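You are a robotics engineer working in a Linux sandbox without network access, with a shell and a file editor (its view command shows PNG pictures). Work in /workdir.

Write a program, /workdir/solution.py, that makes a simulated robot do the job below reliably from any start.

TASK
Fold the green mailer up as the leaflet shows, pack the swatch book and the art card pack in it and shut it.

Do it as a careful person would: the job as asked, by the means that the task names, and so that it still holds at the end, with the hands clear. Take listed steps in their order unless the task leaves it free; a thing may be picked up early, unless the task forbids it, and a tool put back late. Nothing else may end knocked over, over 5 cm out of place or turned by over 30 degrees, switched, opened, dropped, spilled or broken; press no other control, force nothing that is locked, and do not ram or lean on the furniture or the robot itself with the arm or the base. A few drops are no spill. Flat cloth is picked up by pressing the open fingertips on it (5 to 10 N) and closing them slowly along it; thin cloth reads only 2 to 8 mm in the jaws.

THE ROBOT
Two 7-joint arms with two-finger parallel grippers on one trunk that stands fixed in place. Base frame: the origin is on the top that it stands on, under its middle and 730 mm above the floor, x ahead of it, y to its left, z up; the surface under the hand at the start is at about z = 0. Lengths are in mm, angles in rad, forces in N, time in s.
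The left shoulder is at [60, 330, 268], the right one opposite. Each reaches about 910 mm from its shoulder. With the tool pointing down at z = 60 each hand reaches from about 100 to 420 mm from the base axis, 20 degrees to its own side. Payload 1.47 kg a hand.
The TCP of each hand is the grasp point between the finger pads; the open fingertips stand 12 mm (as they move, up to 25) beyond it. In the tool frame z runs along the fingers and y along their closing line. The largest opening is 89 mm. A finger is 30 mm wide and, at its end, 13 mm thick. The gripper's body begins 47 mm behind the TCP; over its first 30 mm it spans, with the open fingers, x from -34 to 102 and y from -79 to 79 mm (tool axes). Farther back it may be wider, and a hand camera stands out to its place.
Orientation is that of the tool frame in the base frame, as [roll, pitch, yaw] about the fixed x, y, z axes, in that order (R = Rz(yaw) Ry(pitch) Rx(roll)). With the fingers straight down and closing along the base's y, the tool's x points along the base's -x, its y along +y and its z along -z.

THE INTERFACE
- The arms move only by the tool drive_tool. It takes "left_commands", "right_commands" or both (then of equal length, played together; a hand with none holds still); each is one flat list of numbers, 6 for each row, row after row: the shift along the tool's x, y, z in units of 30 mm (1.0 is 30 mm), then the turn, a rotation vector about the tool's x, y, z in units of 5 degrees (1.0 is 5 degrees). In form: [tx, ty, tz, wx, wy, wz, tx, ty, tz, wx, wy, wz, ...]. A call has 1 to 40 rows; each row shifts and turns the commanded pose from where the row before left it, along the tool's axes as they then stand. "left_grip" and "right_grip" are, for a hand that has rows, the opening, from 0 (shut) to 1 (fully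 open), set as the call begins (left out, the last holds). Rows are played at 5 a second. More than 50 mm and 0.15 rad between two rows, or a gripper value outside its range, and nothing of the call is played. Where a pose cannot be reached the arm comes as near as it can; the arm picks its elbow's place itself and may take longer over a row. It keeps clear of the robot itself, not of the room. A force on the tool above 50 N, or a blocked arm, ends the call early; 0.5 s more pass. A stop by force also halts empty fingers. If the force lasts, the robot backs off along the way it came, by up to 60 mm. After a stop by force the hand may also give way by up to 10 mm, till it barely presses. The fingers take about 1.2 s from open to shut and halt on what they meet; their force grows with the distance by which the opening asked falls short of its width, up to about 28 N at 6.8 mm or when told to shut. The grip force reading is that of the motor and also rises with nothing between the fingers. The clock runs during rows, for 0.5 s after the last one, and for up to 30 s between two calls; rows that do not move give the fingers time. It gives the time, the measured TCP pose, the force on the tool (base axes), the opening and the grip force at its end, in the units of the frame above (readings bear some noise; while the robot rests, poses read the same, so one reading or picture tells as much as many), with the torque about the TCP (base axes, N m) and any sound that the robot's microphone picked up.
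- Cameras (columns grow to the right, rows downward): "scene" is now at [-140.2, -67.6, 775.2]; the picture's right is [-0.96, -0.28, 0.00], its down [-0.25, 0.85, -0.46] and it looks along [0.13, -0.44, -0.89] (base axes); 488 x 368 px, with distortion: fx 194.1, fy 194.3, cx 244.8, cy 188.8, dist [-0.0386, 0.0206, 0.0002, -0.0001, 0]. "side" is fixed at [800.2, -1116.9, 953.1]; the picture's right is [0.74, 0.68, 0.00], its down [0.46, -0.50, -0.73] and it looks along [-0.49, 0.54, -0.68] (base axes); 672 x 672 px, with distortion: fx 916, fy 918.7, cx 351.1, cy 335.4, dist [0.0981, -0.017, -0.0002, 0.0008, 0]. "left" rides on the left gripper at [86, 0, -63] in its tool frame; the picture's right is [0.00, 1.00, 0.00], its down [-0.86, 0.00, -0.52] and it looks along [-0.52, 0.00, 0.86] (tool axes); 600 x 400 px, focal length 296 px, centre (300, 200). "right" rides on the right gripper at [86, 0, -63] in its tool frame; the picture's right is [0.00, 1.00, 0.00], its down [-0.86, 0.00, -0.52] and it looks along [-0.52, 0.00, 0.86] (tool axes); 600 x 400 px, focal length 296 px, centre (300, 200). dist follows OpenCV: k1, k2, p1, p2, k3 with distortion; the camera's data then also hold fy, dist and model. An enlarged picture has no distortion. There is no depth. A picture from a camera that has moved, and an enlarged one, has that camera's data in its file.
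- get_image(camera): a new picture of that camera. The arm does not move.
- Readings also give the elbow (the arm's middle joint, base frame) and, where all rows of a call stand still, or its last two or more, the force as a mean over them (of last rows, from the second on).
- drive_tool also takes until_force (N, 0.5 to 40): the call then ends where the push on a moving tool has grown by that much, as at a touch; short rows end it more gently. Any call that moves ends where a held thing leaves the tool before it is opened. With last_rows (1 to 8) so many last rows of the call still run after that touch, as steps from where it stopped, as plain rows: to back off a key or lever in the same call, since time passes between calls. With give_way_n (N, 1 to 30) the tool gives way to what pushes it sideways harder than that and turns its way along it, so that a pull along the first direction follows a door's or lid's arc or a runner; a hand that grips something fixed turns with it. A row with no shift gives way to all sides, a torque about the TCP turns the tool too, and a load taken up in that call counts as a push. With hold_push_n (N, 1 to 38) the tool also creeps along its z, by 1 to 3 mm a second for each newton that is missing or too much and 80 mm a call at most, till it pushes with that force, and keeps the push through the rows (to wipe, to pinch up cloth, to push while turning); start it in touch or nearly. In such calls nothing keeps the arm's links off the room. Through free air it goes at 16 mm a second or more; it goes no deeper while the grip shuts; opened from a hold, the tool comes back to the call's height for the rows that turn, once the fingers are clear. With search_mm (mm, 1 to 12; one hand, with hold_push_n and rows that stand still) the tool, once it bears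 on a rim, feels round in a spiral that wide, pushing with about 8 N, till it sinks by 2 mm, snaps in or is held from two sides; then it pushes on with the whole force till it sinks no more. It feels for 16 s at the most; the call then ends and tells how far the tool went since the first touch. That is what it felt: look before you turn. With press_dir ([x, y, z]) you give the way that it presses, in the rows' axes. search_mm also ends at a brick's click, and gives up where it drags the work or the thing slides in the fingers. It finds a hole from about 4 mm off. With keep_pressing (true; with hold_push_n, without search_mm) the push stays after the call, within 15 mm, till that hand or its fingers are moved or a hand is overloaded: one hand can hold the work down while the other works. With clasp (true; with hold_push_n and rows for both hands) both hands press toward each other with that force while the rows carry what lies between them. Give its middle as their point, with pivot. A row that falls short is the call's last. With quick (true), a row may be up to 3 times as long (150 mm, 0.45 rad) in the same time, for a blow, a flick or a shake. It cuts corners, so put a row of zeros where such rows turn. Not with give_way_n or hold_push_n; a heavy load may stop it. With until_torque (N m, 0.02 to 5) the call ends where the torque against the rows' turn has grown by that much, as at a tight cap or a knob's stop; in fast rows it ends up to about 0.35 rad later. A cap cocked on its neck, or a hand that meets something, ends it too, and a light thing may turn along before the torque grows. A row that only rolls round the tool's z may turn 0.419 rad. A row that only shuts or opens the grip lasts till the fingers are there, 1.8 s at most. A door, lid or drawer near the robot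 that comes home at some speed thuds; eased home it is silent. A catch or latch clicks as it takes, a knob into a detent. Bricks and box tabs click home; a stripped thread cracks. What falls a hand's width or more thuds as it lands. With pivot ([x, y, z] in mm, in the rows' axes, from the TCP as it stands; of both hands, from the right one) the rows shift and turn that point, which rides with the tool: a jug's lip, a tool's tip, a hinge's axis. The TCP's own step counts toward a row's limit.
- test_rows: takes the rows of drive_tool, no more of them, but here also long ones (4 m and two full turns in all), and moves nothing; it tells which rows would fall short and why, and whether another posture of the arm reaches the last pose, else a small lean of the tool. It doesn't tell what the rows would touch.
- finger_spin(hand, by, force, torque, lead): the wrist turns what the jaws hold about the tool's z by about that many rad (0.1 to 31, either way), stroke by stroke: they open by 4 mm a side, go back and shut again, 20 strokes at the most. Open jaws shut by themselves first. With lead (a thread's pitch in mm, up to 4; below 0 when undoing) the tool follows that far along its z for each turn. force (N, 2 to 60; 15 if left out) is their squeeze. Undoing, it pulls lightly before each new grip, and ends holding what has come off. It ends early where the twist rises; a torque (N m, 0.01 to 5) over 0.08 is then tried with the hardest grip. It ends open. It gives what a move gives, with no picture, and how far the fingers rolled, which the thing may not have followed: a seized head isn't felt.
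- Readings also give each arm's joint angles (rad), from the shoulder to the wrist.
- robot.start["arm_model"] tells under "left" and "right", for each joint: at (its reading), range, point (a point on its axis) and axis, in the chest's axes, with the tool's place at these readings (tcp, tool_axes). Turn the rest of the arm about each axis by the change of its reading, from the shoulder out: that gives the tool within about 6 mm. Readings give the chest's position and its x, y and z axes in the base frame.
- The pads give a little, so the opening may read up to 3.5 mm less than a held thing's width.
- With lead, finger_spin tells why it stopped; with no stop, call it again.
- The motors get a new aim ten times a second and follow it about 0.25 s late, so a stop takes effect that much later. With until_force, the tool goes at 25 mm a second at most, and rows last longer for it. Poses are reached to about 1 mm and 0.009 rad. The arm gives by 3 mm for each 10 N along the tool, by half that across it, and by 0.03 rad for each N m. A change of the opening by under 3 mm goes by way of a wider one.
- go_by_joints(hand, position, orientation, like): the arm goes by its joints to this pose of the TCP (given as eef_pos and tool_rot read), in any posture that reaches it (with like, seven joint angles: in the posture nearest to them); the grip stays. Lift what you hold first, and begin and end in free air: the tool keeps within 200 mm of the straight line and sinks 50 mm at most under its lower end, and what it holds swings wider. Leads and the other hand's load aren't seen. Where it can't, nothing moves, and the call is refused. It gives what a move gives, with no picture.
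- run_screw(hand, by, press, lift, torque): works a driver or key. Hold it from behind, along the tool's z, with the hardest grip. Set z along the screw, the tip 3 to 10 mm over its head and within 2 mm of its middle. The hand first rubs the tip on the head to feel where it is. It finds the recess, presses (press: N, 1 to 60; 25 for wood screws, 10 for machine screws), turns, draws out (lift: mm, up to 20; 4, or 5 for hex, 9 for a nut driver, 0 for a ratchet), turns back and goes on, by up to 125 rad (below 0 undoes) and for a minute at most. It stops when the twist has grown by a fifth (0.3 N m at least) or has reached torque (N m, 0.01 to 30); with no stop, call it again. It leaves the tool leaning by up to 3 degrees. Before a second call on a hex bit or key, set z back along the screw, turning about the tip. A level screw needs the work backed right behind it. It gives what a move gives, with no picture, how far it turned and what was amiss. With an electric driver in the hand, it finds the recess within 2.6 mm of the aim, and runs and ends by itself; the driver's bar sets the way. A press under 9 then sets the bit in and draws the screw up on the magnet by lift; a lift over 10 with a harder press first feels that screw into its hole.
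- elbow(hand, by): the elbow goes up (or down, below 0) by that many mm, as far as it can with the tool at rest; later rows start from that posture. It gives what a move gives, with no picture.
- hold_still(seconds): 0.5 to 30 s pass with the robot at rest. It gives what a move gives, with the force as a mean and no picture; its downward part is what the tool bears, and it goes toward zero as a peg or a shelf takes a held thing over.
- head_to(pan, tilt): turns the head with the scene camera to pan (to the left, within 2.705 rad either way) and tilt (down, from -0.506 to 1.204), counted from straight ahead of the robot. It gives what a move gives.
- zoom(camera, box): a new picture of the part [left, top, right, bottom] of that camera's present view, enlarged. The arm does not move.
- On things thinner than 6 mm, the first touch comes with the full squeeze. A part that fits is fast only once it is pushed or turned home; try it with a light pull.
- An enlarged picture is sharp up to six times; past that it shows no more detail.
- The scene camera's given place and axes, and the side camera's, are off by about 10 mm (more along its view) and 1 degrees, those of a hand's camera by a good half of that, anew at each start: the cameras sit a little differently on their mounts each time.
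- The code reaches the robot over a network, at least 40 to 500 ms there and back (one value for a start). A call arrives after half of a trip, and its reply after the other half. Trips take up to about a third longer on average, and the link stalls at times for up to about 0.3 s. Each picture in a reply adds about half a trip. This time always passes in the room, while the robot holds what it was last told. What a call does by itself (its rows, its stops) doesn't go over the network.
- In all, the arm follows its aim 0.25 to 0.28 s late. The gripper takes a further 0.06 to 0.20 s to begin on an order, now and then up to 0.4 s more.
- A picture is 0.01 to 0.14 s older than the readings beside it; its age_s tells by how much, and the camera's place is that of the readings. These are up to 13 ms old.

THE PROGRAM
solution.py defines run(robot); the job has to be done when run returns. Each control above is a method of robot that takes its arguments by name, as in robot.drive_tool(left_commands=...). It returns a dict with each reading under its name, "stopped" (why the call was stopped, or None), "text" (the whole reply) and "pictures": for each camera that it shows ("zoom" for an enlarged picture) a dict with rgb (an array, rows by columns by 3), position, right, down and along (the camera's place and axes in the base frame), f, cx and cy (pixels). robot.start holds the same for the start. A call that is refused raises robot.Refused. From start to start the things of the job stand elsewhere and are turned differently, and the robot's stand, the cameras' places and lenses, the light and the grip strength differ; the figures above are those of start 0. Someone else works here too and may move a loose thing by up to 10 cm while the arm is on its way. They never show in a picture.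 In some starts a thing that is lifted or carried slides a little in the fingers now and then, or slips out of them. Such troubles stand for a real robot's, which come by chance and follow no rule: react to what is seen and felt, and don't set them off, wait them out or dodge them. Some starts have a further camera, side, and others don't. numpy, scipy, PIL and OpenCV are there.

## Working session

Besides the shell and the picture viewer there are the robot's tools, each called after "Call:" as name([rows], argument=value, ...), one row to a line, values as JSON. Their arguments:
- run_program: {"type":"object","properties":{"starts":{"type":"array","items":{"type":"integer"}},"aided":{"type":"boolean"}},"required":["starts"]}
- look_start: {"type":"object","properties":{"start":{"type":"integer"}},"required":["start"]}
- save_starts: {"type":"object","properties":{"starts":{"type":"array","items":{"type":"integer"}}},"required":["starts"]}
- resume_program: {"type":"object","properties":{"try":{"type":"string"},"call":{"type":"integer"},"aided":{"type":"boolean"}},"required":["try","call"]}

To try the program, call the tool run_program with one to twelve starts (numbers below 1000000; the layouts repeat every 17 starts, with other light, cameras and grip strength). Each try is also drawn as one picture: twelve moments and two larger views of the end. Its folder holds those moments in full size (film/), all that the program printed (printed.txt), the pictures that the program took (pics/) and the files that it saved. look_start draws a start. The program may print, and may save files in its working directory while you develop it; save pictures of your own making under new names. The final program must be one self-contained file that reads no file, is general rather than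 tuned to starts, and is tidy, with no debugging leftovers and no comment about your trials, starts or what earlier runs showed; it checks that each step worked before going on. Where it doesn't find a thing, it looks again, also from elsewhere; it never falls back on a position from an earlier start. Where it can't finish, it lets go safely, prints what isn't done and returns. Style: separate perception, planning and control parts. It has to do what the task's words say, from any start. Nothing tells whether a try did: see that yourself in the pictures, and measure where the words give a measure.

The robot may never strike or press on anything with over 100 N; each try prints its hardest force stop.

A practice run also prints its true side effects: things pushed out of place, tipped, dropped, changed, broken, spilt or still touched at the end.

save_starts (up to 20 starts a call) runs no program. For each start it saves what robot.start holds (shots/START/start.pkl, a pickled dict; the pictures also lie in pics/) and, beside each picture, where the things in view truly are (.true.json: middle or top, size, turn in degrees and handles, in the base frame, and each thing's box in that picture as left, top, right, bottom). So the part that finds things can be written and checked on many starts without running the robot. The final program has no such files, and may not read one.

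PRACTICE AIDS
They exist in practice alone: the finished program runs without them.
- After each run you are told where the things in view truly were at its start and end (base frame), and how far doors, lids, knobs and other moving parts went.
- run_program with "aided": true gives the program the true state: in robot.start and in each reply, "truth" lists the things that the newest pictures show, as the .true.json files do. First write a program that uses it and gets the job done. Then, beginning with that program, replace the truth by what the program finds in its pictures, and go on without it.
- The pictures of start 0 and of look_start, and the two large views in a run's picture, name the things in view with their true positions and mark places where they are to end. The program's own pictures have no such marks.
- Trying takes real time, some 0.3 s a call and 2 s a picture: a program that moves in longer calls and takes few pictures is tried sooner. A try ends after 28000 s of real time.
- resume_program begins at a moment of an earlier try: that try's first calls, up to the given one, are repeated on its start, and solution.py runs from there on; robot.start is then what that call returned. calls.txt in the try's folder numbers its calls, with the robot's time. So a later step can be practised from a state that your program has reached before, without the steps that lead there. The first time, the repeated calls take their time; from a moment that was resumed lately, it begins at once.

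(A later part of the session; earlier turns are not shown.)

Call:
run_program(starts=[6,28,29,30,31,32,33,39], aided=true)

```text
start 6: the program ran to its end; ended at 1027 s after 520 calls; force stops 0; side effects: none; picture: runs/088_start6/film.png
truly, at the start (base frame, mm): green mailer middle [265.0, -9.0, 2.0], turned 92.0 degrees; swatch book middle [246.0, -392.0, 9.0], turned 88.0 degrees; green mailer inside top [261.0, -9.0, 3.0], turned 92.0 degrees; art card pack middle [262.0, 266.0, 9.0], turned 38.0 degrees; green mailer right front ear middle [344.0, 104.0, 2.0], turned to -0.0 degrees (shut 90.0, open 0.0); green mailer front wall middle [349.0, -5.0, 2.0], turned to -0.0 degrees (shut 90.0, open 0.0); green mailer right outer wall middle [260.0, 110.0, 2.0], turned to -0.0 degrees (shut 90.0, open 0.0); green mailer right wall top middle [259.0, 144.0, 2.0], turned to 0.0 degrees (shut 90.0, open 0.0); green mailer right inner wall middle [257.0, 177.0, 2.0], turned to 0.0 degrees (shut 90.0, open 0.0); green mailer left front ear middle [353.0, -114.0, 2.0], turned to -0.0 degrees (shut 90.0, open 0.0); green mailer left inner wall middle [273.0, -195.0, 2.0], turned to 0.0 degrees (shut 90.0, open 0.0); green mailer right back ear middle [178.0, 96.0, 2.0], turned to 0.0 degrees (shut 90.0, open 0.0); green mailer left wall top middle [272.0, -161.0, 2.0], turned to 0.0 degrees (shut 90.0, open 0.0); green mailer back wall middle [181.0, -12.0, 2.0], turned to -0.0 degrees (shut 90.0, open 0.0); green mailer left outer wall middle [271.0, -128.0, 2.0], turned to -0.0 degrees (shut 90.0, open 0.0); green mailer left back ear middle [187.0, -121.0, 2.0], turned to 0.0 degrees (shut 90.0, open 0.0)
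truly, at the end (base frame, mm): green mailer middle [245.0, 78.0, 2.0], turned 91.0 degrees; swatch book middle [243.0, 116.0, 12.0], turned -179.0 degrees; green mailer inside top [241.0, 77.0, 3.0], turned 91.0 degrees; art card pack middle [241.0, 43.0, 12.0], turned -180.0 degrees; green mailer right wall top middle [245.0, 163.0, 63.0], turned to 90.8 degrees (shut 90.0, open 0.0); green mailer lid middle [245.0, 78.0, 61.0], turned to 90.6 degrees (shut 90.0, open 0.0); green mailer right front ear middle [278.0, 163.0, 33.0], turned to 89.4 degrees (shut 90.0, open 0.0); green mailer right lid wing middle [244.0, 155.0, 38.0], turned to 89.0 degrees (shut 90.0, open 0.0); green mailer right outer wall middle [245.0, 166.0, 32.0], turned to 89.5 degrees (shut 90.0, open 0.0); green mailer right inner wall middle [245.0, 159.0, 32.0], turned to 88.5 degrees (shut 90.0, open 0.0); green mailer front wall middle [302.0, 78.0, 32.0], turned to 84.4 degrees (shut 90.0, open 0.0); green mailer tuck flap middle [297.0, 78.0, 32.0], turned to 88.8 degrees (shut 90.0, open 0.0); green mailer right back ear middle [215.0, 162.0, 30.0], turned to 89.5 degrees (shut 90.0, open 0.0); green mailer left wall top middle [246.0, -8.0, 63.0], turned to 86.9 degrees (shut 90.0, open 0.0); green mailer left front ear middle [279.0, -7.0, 33.0], turned to 89.4 degrees (shut 90.0, open 0.0); green mailer back wall middle [192.0, 77.0, 32.0], turned to 91.3 degrees (shut 90.0, open 0.0)
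truly, parts that move: green mailer right front ear turns from 90 (shut) to 0 (open) degrees: -0 at the start, -3.5 to 172 on the way, 89.4 at the end; green mailer front wall turns from 90 (shut) to 0 (open) degrees: -0 at the start, -0 to 137.5 on the way, 84.4 at the end; green mailer right outer wall turns from 90 (shut) to 0 (open) degrees: -0 at the start, -0 to 90.4 on the way, 89.5 at the end; green mailer right wall top turns from 90 (shut) to 0 (open) degrees: 0 at the start, -0.6 to 92.8 on the way, 90.8 at the end; green mailer right inner wall turns from 90 (shut) to 0 (open) degrees: 0 at the start, 0 to 109.3 on the way, 88.5 at the end; green mailer left front ear turns from 90 (shut) to 0 (open) degrees: -0 at the start, -3.5 to 170.2 on the way, 89.4 at the end; green mailer left inner wall turns from 90 (shut) to 0 (open) degrees: 0 at the start, 0 to 109.2 on the way, 92.4 at the end; green mailer right back ear turns from 90 (shut) to 0 (open) degrees: 0 at the start, -72.6 to 170.4 on the way, 89.5 at the end
Trying to press the lid home: the lid panel stands at 79 degrees.
Trying to press the lid home: the lid panel stands at 79 degrees.
The mailer is folded, packed and shut.
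2211s 520 calls cpu 168

start 28: the program ran to its end; ended at 953 s after 497 calls; force stops 0; side effects: none; picture: runs/088_start28/film.png
truly, at the start (base frame, mm): green mailer middle [183.0, -136.0, 2.0], turned 67.0 degrees; swatch book middle [235.0, -498.0, 9.0], turned -14.0 degrees; green mailer inside top [179.0, -134.0, 3.0], turned 67.0 degrees; art card pack middle [239.0, 204.0, 9.0], turned -97.0 degrees; green mailer right front ear middle [302.0, -68.0, 2.0], turned to -0.0 degrees (shut 90.0, open 0.0); green mailer right inner wall middle [255.0, 35.0, 2.0], turned to 0.0 degrees (shut 90.0, open 0.0); green mailer right wall top middle [242.0, 5.0, 2.0], turned to 0.0 degrees (shut 90.0, open 0.0); green mailer right outer wall middle [229.0, -26.0, 2.0], turned to -0.0 degrees (shut 90.0, open 0.0); green mailer front wall middle [260.0, -169.0, 2.0], turned to 0.0 degrees (shut 90.0, open 0.0); green mailer right back ear middle [148.0, -4.0, 2.0], turned to 0.0 degrees (shut 90.0, open 0.0); green mailer left front ear middle [217.0, -269.0, 2.0], turned to -0.0 degrees (shut 90.0, open 0.0); easel leaflet middle [-206.0, -840.0, 83.0], turned -90.0 degrees; green mailer back wall middle [105.0, -103.0, 2.0], turned to -0.0 degrees (shut 90.0, open 0.0)
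truly, at the end (base frame, mm): green mailer middle [250.0, -77.0, 2.0], turned 90.0 degrees; swatch book middle [250.0, -37.0, 12.0], turned 0.0 degrees; green mailer inside top [246.0, -77.0, 3.0], turned 90.0 degrees; art card pack middle [251.0, -112.0, 12.0], turned 0.0 degrees; green mailer left wall top middle [251.0, -163.0, 62.0], turned to 92.5 degrees (shut 90.0, open 0.0); green mailer lid middle [250.0, -77.0, 60.0], turned to 91.3 degrees (shut 90.0, open 0.0); green mailer left front ear middle [283.0, -163.0, 33.0], turned to 89.4 degrees (shut 90.0, open 0.0); green mailer left lid wing middle [250.0, -155.0, 38.0], turned to 89.0 degrees (shut 90.0, open 0.0); green mailer left outer wall middle [251.0, -166.0, 32.0], turned to 89.6 degrees (shut 90.0, open 0.0); green mailer left inner wall middle [251.0, -159.0, 32.0], turned to 86.8 degrees (shut 90.0, open 0.0); green mailer front wall middle [307.0, -77.0, 32.0], turned to 85.3 degrees (shut 90.0, open 0.0); green mailer tuck flap middle [302.0, -77.0, 31.0], turned to 88.2 degrees (shut 90.0, open 0.0); green mailer left back ear middle [221.0, -163.0, 30.0], turned to 89.5 degrees (shut 90.0, open 0.0); green mailer right wall top middle [250.0, 8.0, 62.0], turned to 92.1 degrees (shut 90.0, open 0.0); green mailer right front ear middle [283.0, 8.0, 33.0], turned to 89.4 degrees (shut 90.0, open 0.0); green mailer back wall middle [197.0, -77.0, 32.0], turned to 91.3 degrees (shut 90.0, open 0.0)
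truly, parts that move: green mailer right front ear turns from 90 (shut) to 0 (open) degrees: -0 at the start, -3.5 to 170.9 on the way, 89.4 at the end; green mailer right inner wall turns from 90 (shut) to 0 (open) degrees: 0 at the start, 0 to 108.7 on the way, 87.2 at the end; green mailer right wall top turns from 90 (shut) to 0 (open) degrees: 0 at the start, 0 to 98.5 on the way, 92.1 at the end; green mailer right outer wall turns from 90 (shut) to 0 (open) degrees: -0 at the start, -0 to 90.5 on the way, 89.6 at the end; green mailer front wall turns from 90 (shut) to 0 (open) degrees: 0 at the start, 0 to 138.1 on the way, 85.3 at the end; green mailer right back ear turns from 90 (shut) to 0 (open) degrees: 0 at the start, -68.6 to 172 on the way, 89.5 at the end; green mailer left front ear turns from 90 (shut) to 0 (open) degrees: -0 at the start, -3.5 to 169.6 on the way, 89.4 at the end; green mailer back wall turns from 90 (shut) to 0 (open) degrees: -0 at the start, -0 to 161.2 on the way, 91.3 at the end
The mailer is folded, packed and shut.
1993s 497 calls cpu 150

start 29: the program ran to its end; ended at 1066 s after 558 calls; force stops 0; side effects: none; picture: runs/088_start29/film.png
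truly, at the start (base frame, mm): green mailer middle [204.0, -270.0, 2.0], turned 84.0 degrees; swatch book middle [77.0, -607.0, 9.0], turned -6.0 degrees; green mailer inside top [200.0, -269.0, 3.0], turned 84.0 degrees; art card pack middle [120.0, 33.0, 9.0], turned -43.0 degrees; green mailer right front ear middle [297.0, -170.0, 2.0], turned to -0.0 degrees (shut 90.0, open 0.0); green mailer right inner wall middle [222.0, -85.0, 2.0], turned to 0.0 degrees (shut 90.0, open 0.0); green mailer right wall top middle [219.0, -118.0, 2.0], turned to 0.0 degrees (shut 90.0, open 0.0); green mailer right outer wall middle [216.0, -151.0, 2.0], turned to -0.0 degrees (shut 90.0, open 0.0); green mailer front wall middle [288.0, -278.0, 2.0], turned to 0.0 degrees (shut 90.0, open 0.0); green mailer right back ear middle [132.0, -154.0, 2.0], turned to 0.0 degrees (shut 90.0, open 0.0); green mailer left inner wall middle [186.0, -455.0, 2.0], turned to 0.0 degrees (shut 90.0, open 0.0)
truly, at the end (base frame, mm): green mailer middle [248.0, -76.0, 2.0], turned 91.0 degrees; swatch book middle [244.0, -36.0, 12.0], turned 1.0 degrees; green mailer inside top [244.0, -76.0, 3.0], turned 91.0 degrees; art card pack middle [249.0, -111.0, 12.0], turned 1.0 degrees; green mailer left wall top middle [249.0, -161.0, 62.0], turned to 92.9 degrees (shut 90.0, open 0.0); green mailer lid middle [247.0, -76.0, 60.0], turned to 91.2 degrees (shut 90.0, open 0.0); green mailer left front ear middle [280.0, -160.0, 32.0], turned to 89.5 degrees (shut 90.0, open 0.0); green mailer left lid wing middle [248.0, -153.0, 38.0], turned to 89.0 degrees (shut 90.0, open 0.0); green mailer left outer wall middle [249.0, -164.0, 32.0], turned to 89.6 degrees (shut 90.0, open 0.0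); green mailer left inner wall middle [249.0, -157.0, 32.0], turned to 86.5 degrees (shut 90.0, open 0.0); green mailer front wall middle [303.0, -75.0, 32.0], turned to 87.0 degrees (shut 90.0, open 0.0); green mailer tuck flap middle [299.0, -75.0, 31.0], turned to 88.3 degrees (shut 90.0, open 0.0); green mailer left back ear middle [219.0, -161.0, 30.0], turned to 89.5 degrees (shut 90.0, open 0.0); green mailer right wall top middle [247.0, 10.0, 62.0], turned to 92.3 degrees (shut 90.0, open 0.0); green mailer right front ear middle [278.0, 10.0, 32.0], turned to 89.5 degrees (shut 90.0, open 0.0); green mailer back wall middle [194.0, -76.0, 32.0], turned to 91.3 degrees (shut 90.0, open 0.0)
truly, parts that move: green mailer right front ear turns from 90 (shut) to 0 (open) degrees: -0 at the start, -6.7 to 171.6 on the way, 89.5 at the end; green mailer right inner wall turns from 90 (shut) to 0 (open) degrees: 0 at the start, 0 to 108.6 on the way, 87 at the end; green mailer right wall top turns from 90 (shut) to 0 (open) degrees: 0 at the start, -0.3 to 99.5 on the way, 92.3 at the end; green mailer right outer wall turns from 90 (shut) to 0 (open) degrees: -0 at the start, -0 to 90.4 on the way, 89.6 at the end; green mailer front wall turns from 90 (shut) to 0 (open) degrees: 0 at the start, 0 to 138.8 on the way, 87 at the end; green mailer right back ear turns from 90 (shut) to 0 (open) degrees: 0 at the start, -65.4 to 172 on the way, 89.5 at the end; green mailer left inner wall turns from 90 (shut) to 0 (open) degrees: 0 at the start, 0 to 107.3 on the way, 86.5 at the end; green mailer left outer wall turns from 90 (shut) to 0 (open) degrees: -0 at the start, -0 to 90.4 on the way, 89.6 at the end
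Trying to pack the swatch book: stopped in row 15 (right hand): the held thing left the tool.
The mailer is folded, packed and shut.
2260s 558 calls cpu 189

start 30: the program ran to its end; ended at 1101 s after 581 calls; force stops 0; side effects: none; picture: runs/088_start30/film.png
truly, at the start (base frame, mm): green mailer middle [199.0, -258.0, 2.0], turned 102.0 degrees; swatch book middle [13.0, -612.0, 9.0], turned -118.0 degrees; green mailer inside top [195.0, -258.0, 3.0], turned 102.0 degrees; art card pack middle [287.0, -50.0, 9.0], turned -37.0 degrees; green mailer left inner wall middle [236.0, -440.0, 2.0], turned to 0.0 degrees (shut 90.0, open 0.0); green mailer left front ear middle [302.0, -347.0, 2.0], turned to -0.0 degrees (shut 90.0, open 0.0); green mailer left wall top middle [229.0, -407.0, 2.0], turned to 0.0 degrees (shut 90.0, open 0.0); green mailer left outer wall middle [223.0, -374.0, 2.0], turned to -0.0 degrees (shut 90.0, open 0.0); green mailer right front ear middle [258.0, -134.0, 2.0], turned to -0.0 degrees (shut 90.0, open 0.0); green mailer front wall middle [281.0, -241.0, 2.0], turned to 0.0 degrees (shut 90.0, open 0.0); green mailer right wall top middle [168.0, -108.0, 2.0], turned to 0.0 degrees (shut 90.0, open 0.0); green mailer right outer wall middle [175.0, -141.0, 2.0], turned to -0.0 degrees (shut 90.0, open 0.0); green mailer right inner wall middle [161.0, -75.0, 2.0], turned to 0.0 degrees (shut 90.0, open 0.0); green mailer left back ear middle [139.0, -381.0, 2.0], turned to 0.0 degrees (shut 90.0, open 0.0); green mailer right back ear middle [95.0, -168.0, 2.0], turned to 0.0 degrees (shut 90.0, open 0.0)
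truly, at the end (base frame, mm): green mailer middle [245.0, -72.0, 2.0], turned 90.0 degrees; swatch book middle [241.0, -37.0, 12.0], turned 0.0 degrees; green mailer inside top [241.0, -72.0, 3.0], turned 90.0 degrees; art card pack middle [242.0, -110.0, 12.0], turned 0.0 degrees; green mailer left wall top middle [246.0, -158.0, 62.0], turned to 92.1 degrees (shut 90.0, open 0.0); green mailer lid middle [245.0, -72.0, 60.0], turned to 91.2 degrees (shut 90.0, open 0.0); green mailer left front ear middle [278.0, -157.0, 32.0], turned to 89.4 degrees (shut 90.0, open 0.0); green mailer left lid wing middle [245.0, -150.0, 38.0], turned to 89.0 degrees (shut 90.0, open 0.0); green mailer left outer wall middle [246.0, -161.0, 32.0], turned to 89.6 degrees (shut 90.0, open 0.0); green mailer left inner wall middle [246.0, -154.0, 32.0], turned to 87.2 degrees (shut 90.0, open 0.0); green mailer front wall middle [301.0, -72.0, 32.0], turned to 86.3 degrees (shut 90.0, open 0.0); green mailer tuck flap middle [297.0, -72.0, 31.0], turned to 88.3 degrees (shut 90.0, open 0.0); green mailer left back ear middle [216.0, -158.0, 30.0], turned to 89.5 degrees (shut 90.0, open 0.0); green mailer right wall top middle [245.0, 13.0, 62.0], turned to 92.3 degrees (shut 90.0, open 0.0); green mailer right front ear middle [277.0, 13.0, 32.0], turned to 89.4 degrees (shut 90.0, open 0.0); green mailer back wall middle [192.0, -73.0, 32.0], turned to 91.3 degrees (shut 90.0, open 0.0)
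truly, parts that move: green mailer left inner wall turns from 90 (shut) to 0 (open) degrees: 0 at the start, 0 to 108.2 on the way, 87.2 at the end; green mailer left front ear turns from 90 (shut) to 0 (open) degrees: -0 at the start, -3.2 to 170.3 on the way, 89.4 at the end; green mailer left wall top turns from 90 (shut) to 0 (open) degrees: 0 at the start, -0.6 to 98.9 on the way, 92.1 at the end; green mailer left outer wall turns from 90 (shut) to 0 (open) degrees: -0 at the start, -0 to 90.4 on the way, 89.6 at the end; green mailer right front ear turns from 90 (shut) to 0 (open) degrees: -0 at the start, -3.2 to 172 on the way, 89.4 at the end; green mailer front wall turns from 90 (shut) to 0 (open) degrees: 0 at the start, 0 to 138.4 on the way, 86.3 at the end; green mailer right wall top turns from 90 (shut) to 0 (open) degrees: 0 at the start, 0 to 100 on the way, 92.3 at the end; green mailer right outer wall turns from 90 (shut) to 0 (open) degrees: -0 at the start, -0.1 to 90.5 on the way, 89.6 at the end
Trying to pack the swatch book: stopped in row 12 (right hand): the held thing left the tool.
The mailer is folded, packed and shut.
2332s 581 calls cpu 223

start 31: the program ran to its end; ended at 978 s after 545 calls; force stops 0; side effects: none; picture: runs/088_start31/film.png
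truly, at the start (base frame, mm): green mailer middle [238.0, -333.0, 2.0], turned 89.0 degrees; swatch book middle [101.0, -591.0, 9.0], turned -56.0 degrees; green mailer inside top [234.0, -333.0, 3.0], turned 89.0 degrees; art card pack middle [282.0, 37.0, 9.0], turned -168.0 degrees; green mailer right front ear middle [324.0, -227.0, 2.0], turned to -0.0 degrees (shut 90.0, open 0.0); green mailer right inner wall middle [242.0, -147.0, 2.0], turned to 0.0 degrees (shut 90.0, open 0.0); green mailer right wall top middle [242.0, -180.0, 2.0], turned to 0.0 degrees (shut 90.0, open 0.0); green mailer right outer wall middle [241.0, -214.0, 2.0], turned to -0.0 degrees (shut 90.0, open 0.0); green mailer left inner wall middle [234.0, -519.0, 2.0], turned to 0.0 degrees (shut 90.0, open 0.0); green mailer front wall middle [322.0, -335.0, 2.0], turned to 0.0 degrees (shut 90.0, open 0.0); green mailer left wall top middle [235.0, -486.0, 2.0], turned to 0.0 degrees (shut 90.0, open 0.0); green mailer left lid wing middle [68.0, -429.0, 2.0], turned to 0.0 degrees (shut 90.0, open 0.0); green mailer left back ear middle [153.0, -440.0, 2.0], turned to 0.0 degrees (shut 90.0, open 0.0); green mailer right back ear middle [158.0, -223.0, 2.0], turned to 0.0 degrees (shut 90.0, open 0.0); easel leaflet middle [-156.0, -990.0, 83.0], turned -90.0 degrees; green mailer left outer wall middle [236.0, -452.0, 2.0], turned to -0.0 degrees (shut 90.0, open 0.0)
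truly, at the end (base frame, mm): green mailer middle [254.0, -74.0, 2.0], turned 91.0 degrees; swatch book middle [253.0, -38.0, 12.0], turned 1.0 degrees; green mailer inside top [250.0, -75.0, 3.0], turned 91.0 degrees; art card pack middle [254.0, -109.0, 12.0], turned -179.0 degrees; green mailer left wall top middle [255.0, -160.0, 63.0], turned to 90.6 degrees (shut 90.0, open 0.0); green mailer lid middle [254.0, -74.0, 60.0], turned to 91.3 degrees (shut 90.0, open 0.0); green mailer left front ear middle [288.0, -159.0, 32.0], turned to 89.4 degrees (shut 90.0, open 0.0); green mailer left lid wing middle [254.0, -152.0, 38.0], turned to 89.0 degrees (shut 90.0, open 0.0); green mailer left outer wall middle [255.0, -163.0, 32.0], turned to 89.5 degrees (shut 90.0, open 0.0); green mailer left inner wall middle [255.0, -156.0, 32.0], turned to 88.7 degrees (shut 90.0, open 0.0); green mailer front wall middle [310.0, -74.0, 32.0], turned to 85.4 degrees (shut 90.0, open 0.0); green mailer tuck flap middle [305.0, -74.0, 31.0], turned to 88.2 degrees (shut 90.0, open 0.0); green mailer left back ear middle [226.0, -160.0, 30.0], turned to 89.5 degrees (shut 90.0, open 0.0); green mailer right wall top middle [252.0, 11.0, 62.0], turned to 92.9 degrees (shut 90.0, open 0.0); green mailer right front ear middle [285.0, 11.0, 32.0], turned to 89.4 degrees (shut 90.0, open 0.0); green mailer back wall middle [201.0, -75.0, 32.0], turned to 91.3 degrees (shut 90.0, open 0.0)
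truly, parts that move: green mailer right front ear turns from 90 (shut) to 0 (open) degrees: -0 at the start, -3.2 to 168 on the way, 89.4 at the end; green mailer right inner wall turns from 90 (shut) to 0 (open) degrees: 0 at the start, 0 to 107.7 on the way, 86.4 at the end; green mailer right wall top turns from 90 (shut) to 0 (open) degrees: 0 at the start, -0.2 to 99.9 on the way, 92.9 at the end; green mailer right outer wall turns from 90 (shut) to 0 (open) degrees: -0 at the start, -0 to 90.4 on the way, 89.6 at the end; green mailer left inner wall turns from 90 (shut) to 0 (open) degrees: 0 at the start, 0 to 108.9 on the way, 88.7 at the end; green mailer front wall turns from 90 (shut) to 0 (open) degrees: 0 at the start, 0 to 136.8 on the way, 85.4 at the end; green mailer left wall top turns from 90 (shut) to 0 (open) degrees: 0 at the start, -0.6 to 99.2 on the way, 90.6 at the end; green mailer left lid wing turns from 90 (shut) to 0 (open) degrees: 0 at the start, 0 to 166.4 on the way, 89 at the end
The mailer is folded, packed and shut.
2070s 545 calls cpu 154

start 32: the program ran to its end; ended at 753 s after 414 calls; force stops 0; side effects: pressed on wallx- with the arm or base; picture: runs/088_start32/film.png
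truly, at the start (base frame, mm): green mailer middle [228.0, 437.0, 2.0], turned 77.0 degrees; swatch book middle [38.0, 677.0, 9.0], turned -161.0 degrees; green mailer inside top [224.0, 438.0, 3.0], turned 77.0 degrees; art card pack middle [88.0, 101.0, 9.0], turned 91.0 degrees; green mailer right lid wing middle [88.0, 572.0, 2.0], turned to 0.0 degrees (shut 90.0, open 0.0); green mailer right back ear middle [172.0, 562.0, 2.0], turned to 0.0 degrees (shut 90.0, open 0.0); green mailer right inner wall middle [271.0, 618.0, 2.0], turned to 0.0 degrees (shut 90.0, open 0.0); green mailer right wall top middle [263.0, 586.0, 2.0], turned to 0.0 degrees (shut 90.0, open 0.0); green mailer tuck flap middle [-12.0, 494.0, 2.0], turned to -0.0 degrees (shut 90.0, open 0.0); green mailer lid middle [65.0, 475.0, 2.0], turned to -0.0 degrees (shut 90.0, open 0.0); green mailer right outer wall middle [255.0, 553.0, 2.0], turned to -0.0 degrees (shut 90.0, open 0.0); green mailer back wall middle [146.0, 456.0, 2.0], turned to -0.0 degrees (shut 90.0, open 0.0)
truly, at the end (base frame, mm): green mailer middle [211.0, -27.0, 2.0], turned 129.0 degrees; swatch book middle [38.0, 677.0, 9.0], turned -161.0 degrees; green mailer inside top [208.0, -30.0, 3.0], turned 129.0 degrees; art card pack middle [252.0, -291.0, 9.0], turned 0.0 degrees; green mailer tuck flap middle [153.0, -73.0, 193.0], turned to 0.9 degrees (shut 90.0, open 0.0); green mailer left lid wing middle [218.0, -148.0, 114.0], turned to 0.3 degrees (shut 90.0, open 0.0); green mailer lid middle [156.0, -71.0, 114.0], turned to 8.6 degrees (shut 90.0, open 0.0); green mailer left front ear middle [296.0, -68.0, 37.0], turned to 89.1 degrees (shut 90.0, open 0.0); green mailer left back ear middle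 [235.0, -117.0, 35.0], turned to 90.4 degrees (shut 90.0, open 0.0); green mailer left inner wall middle [327.0, -173.0, 2.0], turned to 0.0 degrees (shut 90.0, open 0.0); green mailer left wall top middle [306.0, -147.0, 2.0], turned to 0.3 degrees (shut 90.0, open 0.0); green mailer left outer wall middle [285.0, -121.0, 2.0], turned to 0.1 degrees (shut 90.0, open 0.0); green mailer right front ear middle [193.0, 97.0, 29.0], turned to -0.9 degrees (shut 90.0, open 0.0); green mailer front wall middle [261.0, 12.0, 30.0], turned to 70.5 degrees (shut 90.0, open 0.0); green mailer right lid wing middle [94.0, 7.0, 114.0], turned to 0.2 degrees (shut 90.0, open 0.0); green mailer back wall middle [164.0, -65.0, 32.0], turned to 78.1 degrees (shut 90.0, open 0.0)
truly, parts that move: green mailer right lid wing turns from 90 (shut) to 0 (open) degrees: 0 at the start, 0 to 0.3 on the way, 0.2 at the end; green mailer right back ear turns from 90 (shut) to 0 (open) degrees: 0 at the start, -57.3 to 0.3 on the way, -22.8 at the end; green mailer right inner wall turns from 90 (shut) to 0 (open) degrees: 0 at the start, 0 to 0.6 on the way, 0.3 at the end; green mailer right wall top turns from 90 (shut) to 0 (open) degrees: 0 at the start, -0.6 to 0.3 on the way, -0.4 at the end; green mailer tuck flap turns from 90 (shut) to 0 (open) degrees: -0 at the start, -0 to 1.1 on the way, 0.9 at the end; green mailer lid turns from 90 (shut) to 0 (open) degrees: -0 at the start, -0.1 to 11.7 on the way, 8.6 at the end; green mailer right outer wall turns from 90 (shut) to 0 (open) degrees: -0 at the start, -0 to 1.2 on the way, 0.2 at the end; green mailer back wall turns from 90 (shut) to 0 (open) degrees: -0 at the start, -0 to 158.1 on the way, 78.1 at the end
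Trying to raise the right side flap: stopped in row 1 (right hand): the arm was blocked (forearm on something outside).
Trying to raise the right side flap: stopped in row 1 (right hand): the arm was blocked (forearm on something outside).
Trying to raise the right side flap: stopped in row 1 (right hand): the arm was blocked (forearm on something outside).
Trying to raise the right side flap: stopped in row 1 (right hand): the arm was blocked (forearm on something outside).
Not done: raise the right side flap; roll the right side in; fold the left ears in; raise the left side flap; roll the left side in; pack th
1438s 414 calls cpu 154

start 33: the program ran to its end; ended at 948 s after 528 calls; force stops 0; side effects: none; picture: runs/088_start33/film.png
truly, at the start (base frame, mm): green mailer middle [227.0, -238.0, 2.0], turned 111.0 degrees; swatch book middle [32.0, -529.0, 9.0], turned 84.0 degrees; green mailer inside top [223.0, -239.0, 3.0], turned 111.0 degrees; art card pack middle [230.0, 24.0, 9.0], turned -138.0 degrees; green mailer right front ear middle [267.0, -107.0, 2.0], turned to -0.0 degrees (shut 90.0, open 0.0); green mailer front wall middle [306.0, -208.0, 2.0], turned to 0.0 degrees (shut 90.0, open 0.0); green mailer left front ear middle [343.0, -310.0, 2.0], turned to -0.0 degrees (shut 90.0, open 0.0); green mailer right outer wall middle [185.0, -126.0, 2.0], turned to -0.0 degrees (shut 90.0, open 0.0); green mailer right wall top middle [173.0, -95.0, 2.0], turned to 0.0 degrees (shut 90.0, open 0.0); green mailer right inner wall middle [162.0, -63.0, 2.0], turned to 0.0 degrees (shut 90.0, open 0.0); green mailer left lid wing middle [105.0, -390.0, 2.0], turned to 0.0 degrees (shut 90.0, open 0.0)
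truly, at the end (base frame, mm): green mailer middle [247.0, -74.0, 2.0], turned 90.0 degrees; swatch book middle [242.0, -30.0, 12.0], turned -177.0 degrees; green mailer inside top [243.0, -74.0, 3.0], turned 90.0 degrees; art card pack middle [242.0, -107.0, 12.0], turned -179.0 degrees; green mailer left wall top middle [247.0, -159.0, 62.0], turned to 92.4 degrees (shut 90.0, open 0.0); green mailer left front ear middle [280.0, -159.0, 33.0], turned to 89.4 degrees (shut 90.0, open 0.0); green mailer lid middle [246.0, -74.0, 60.0], turned to 91.3 degrees (shut 90.0, open 0.0); green mailer left lid wing middle [246.0, -151.0, 38.0], turned to 89.0 degrees (shut 90.0, open 0.0); green mailer left outer wall middle [247.0, -162.0, 32.0], turned to 89.6 degrees (shut 90.0, open 0.0); green mailer left inner wall middle [247.0, -155.0, 32.0], turned to 86.9 degrees (shut 90.0, open 0.0); green mailer front wall middle [304.0, -73.0, 32.0], turned to 84.5 degrees (shut 90.0, open 0.0); green mailer tuck flap middle [298.0, -73.0, 31.0], turned to 88.2 degrees (shut 90.0, open 0.0); green mailer left back ear middle [218.0, -159.0, 30.0], turned to 89.5 degrees (shut 90.0, open 0.0); green mailer right wall top middle [246.0, 12.0, 62.0], turned to 92.4 degrees (shut 90.0, open 0.0); green mailer right front ear middle [279.0, 12.0, 33.0], turned to 89.4 degrees (shut 90.0, open 0.0); green mailer back wall middle [193.0, -74.0, 32.0], turned to 91.3 degrees (shut 90.0, open 0.0)
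truly, parts that move: green mailer right front ear turns from 90 (shut) to 0 (open) degrees: -0 at the start, -5.2 to 169.7 on the way, 89.4 at the end; green mailer front wall turns from 90 (shut) to 0 (open) degrees: 0 at the start, 0 to 138 on the way, 84.5 at the end; green mailer left front ear turns from 90 (shut) to 0 (open) degrees: -0 at the start, -5.2 to 170.8 on the way, 89.4 at the end; green mailer right outer wall turns from 90 (shut) to 0 (open) degrees: -0 at the start, -0 to 90.4 on the way, 89.6 at the end; green mailer right wall top turns from 90 (shut) to 0 (open) degrees: 0 at the start, -0.2 to 100 on the way, 92.4 at the end; green mailer right inner wall turns from 90 (shut) to 0 (open) degrees: 0 at the start, 0 to 108.9 on the way, 86.9 at the end; green mailer left lid wing turns from 90 (shut) to 0 (open) degrees: 0 at the start, 0 to 165.3 on the way, 89 at the end; green mailer left back ear turns from 90 (shut) to 0 (open) degrees: 0 at the start, -57.4 to 172 on the way, 89.5 at the end
The mailer is folded, packed and shut.
2070s 528 calls cpu 166

start 39: the program ran to its end; ended at 1090 s after 522 calls; force stops 0; side effects: none; picture: runs/088_start39/film.png
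truly, at the start (base frame, mm): green mailer middle [178.0, 62.0, 2.0], turned 126.0 degrees; swatch book middle [309.0, 343.0, 9.0], turned -54.0 degrees; green mailer inside top [175.0, 59.0, 3.0], turned 126.0 degrees; art card pack middle [288.0, -306.0, 9.0], turned -143.0 degrees; mailer leaflet middle [491.0, 12.0, 133.0], turned -97.0 degrees; green mailer left inner wall middle [287.0, -89.0, 2.0], turned to 0.0 degrees (shut 90.0, open 0.0); green mailer left front ear middle [309.0, 22.0, 2.0], turned to -0.0 degrees (shut 90.0, open 0.0); green mailer left wall top middle [268.0, -62.0, 2.0], turned to 0.0 degrees (shut 90.0, open 0.0); green mailer left outer wall middle [248.0, -35.0, 2.0], turned to -0.0 degrees (shut 90.0, open 0.0); green mailer front wall middle [246.0, 111.0, 2.0], turned to 0.0 degrees (shut 90.0, open 0.0); green mailer right front ear middle [181.0, 198.0, 2.0], turned to -0.0 degrees (shut 90.0, open 0.0); green mailer left back ear middle [175.0, -75.0, 2.0], turned to 0.0 degrees (shut 90.0, open 0.0); green mailer right outer wall middle [108.0, 158.0, 2.0], turned to -0.0 degrees (shut 90.0, open 0.0); green mailer right wall top middle [88.0, 185.0, 2.0], turned to 0.0 degrees (shut 90.0, open 0.0); green mailer left lid wing middle [100.0, -117.0, 2.0], turned to 0.0 degrees (shut 90.0, open 0.0); green mailer right inner wall middle [69.0, 212.0, 2.0], turned to 0.0 degrees (shut 90.0, open 0.0)
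truly, at the end (base frame, mm): green mailer middle [252.0, 77.0, 2.0], turned 90.0 degrees; swatch book middle [252.0, 113.0, 12.0], turned 1.0 degrees; green mailer inside top [248.0, 77.0, 3.0], turned 90.0 degrees; art card pack middle [252.0, 41.0, 12.0], turned -179.0 degrees; green mailer right wall top middle [252.0, 162.0, 62.0], turned to 92.8 degrees (shut 90.0, open 0.0); green mailer lid middle [252.0, 77.0, 60.0], turned to 91.2 degrees (shut 90.0, open 0.0); green mailer right front ear middle [284.0, 162.0, 32.0], turned to 89.4 degrees (shut 90.0, open 0.0); green mailer right lid wing middle [251.0, 154.0, 38.0], turned to 89.0 degrees (shut 90.0, open 0.0); green mailer right outer wall middle [252.0, 165.0, 32.0], turned to 89.6 degrees (shut 90.0, open 0.0); green mailer right inner wall middle [252.0, 158.0, 32.0], turned to 86.5 degrees (shut 90.0, open 0.0); mailer leaflet middle [497.0, 12.0, 133.0], turned -96.0 degrees; green mailer front wall middle [308.0, 77.0, 32.0], turned to 86.3 degrees (shut 90.0, open 0.0); green mailer tuck flap middle [303.0, 77.0, 31.0], turned to 88.3 degrees (shut 90.0, open 0.0); green mailer right back ear middle [223.0, 162.0, 30.0], turned to 89.5 degrees (shut 90.0, open 0.0); green mailer left wall top middle [251.0, -8.0, 62.0], turned to 92.1 degrees (shut 90.0, open 0.0); green mailer left front ear middle [283.0, -8.0, 32.0], turned to 89.4 degrees (shut 90.0, open 0.0)
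truly, parts that move: green mailer left inner wall turns from 90 (shut) to 0 (open) degrees: 0 at the start, 0 to 108.6 on the way, 87.3 at the end; green mailer left front ear turns from 90 (shut) to 0 (open) degrees: -0 at the start, -3.4 to 168.8 on the way, 89.4 at the end; green mailer left wall top turns from 90 (shut) to 0 (open) degrees: 0 at the start, -0.1 to 96.3 on the way, 92.1 at the end; green mailer left outer wall turns from 90 (shut) to 0 (open) degrees: -0 at the start, -1.1 to 90.5 on the way, 89.6 at the end; green mailer front wall turns from 90 (shut) to 0 (open) degrees: 0 at the start, 0 to 136.9 on the way, 86.3 at the end; green mailer right front ear turns from 90 (shut) to 0 (open) degrees: -0 at the start, -3.4 to 172 on the way, 89.4 at the end; green mailer left back ear turns from 90 (shut) to 0 (open) degrees: 0 at the start, -71.9 to 172 on the way, 89.5 at the end; green mailer right outer wall turns from 90 (shut) to 0 (open) degrees: -0 at the start, -0 to 90.4 on the way, 89.6 at the end
The mailer is folded, packed and shut.
2256s 522 calls cpu 174
```

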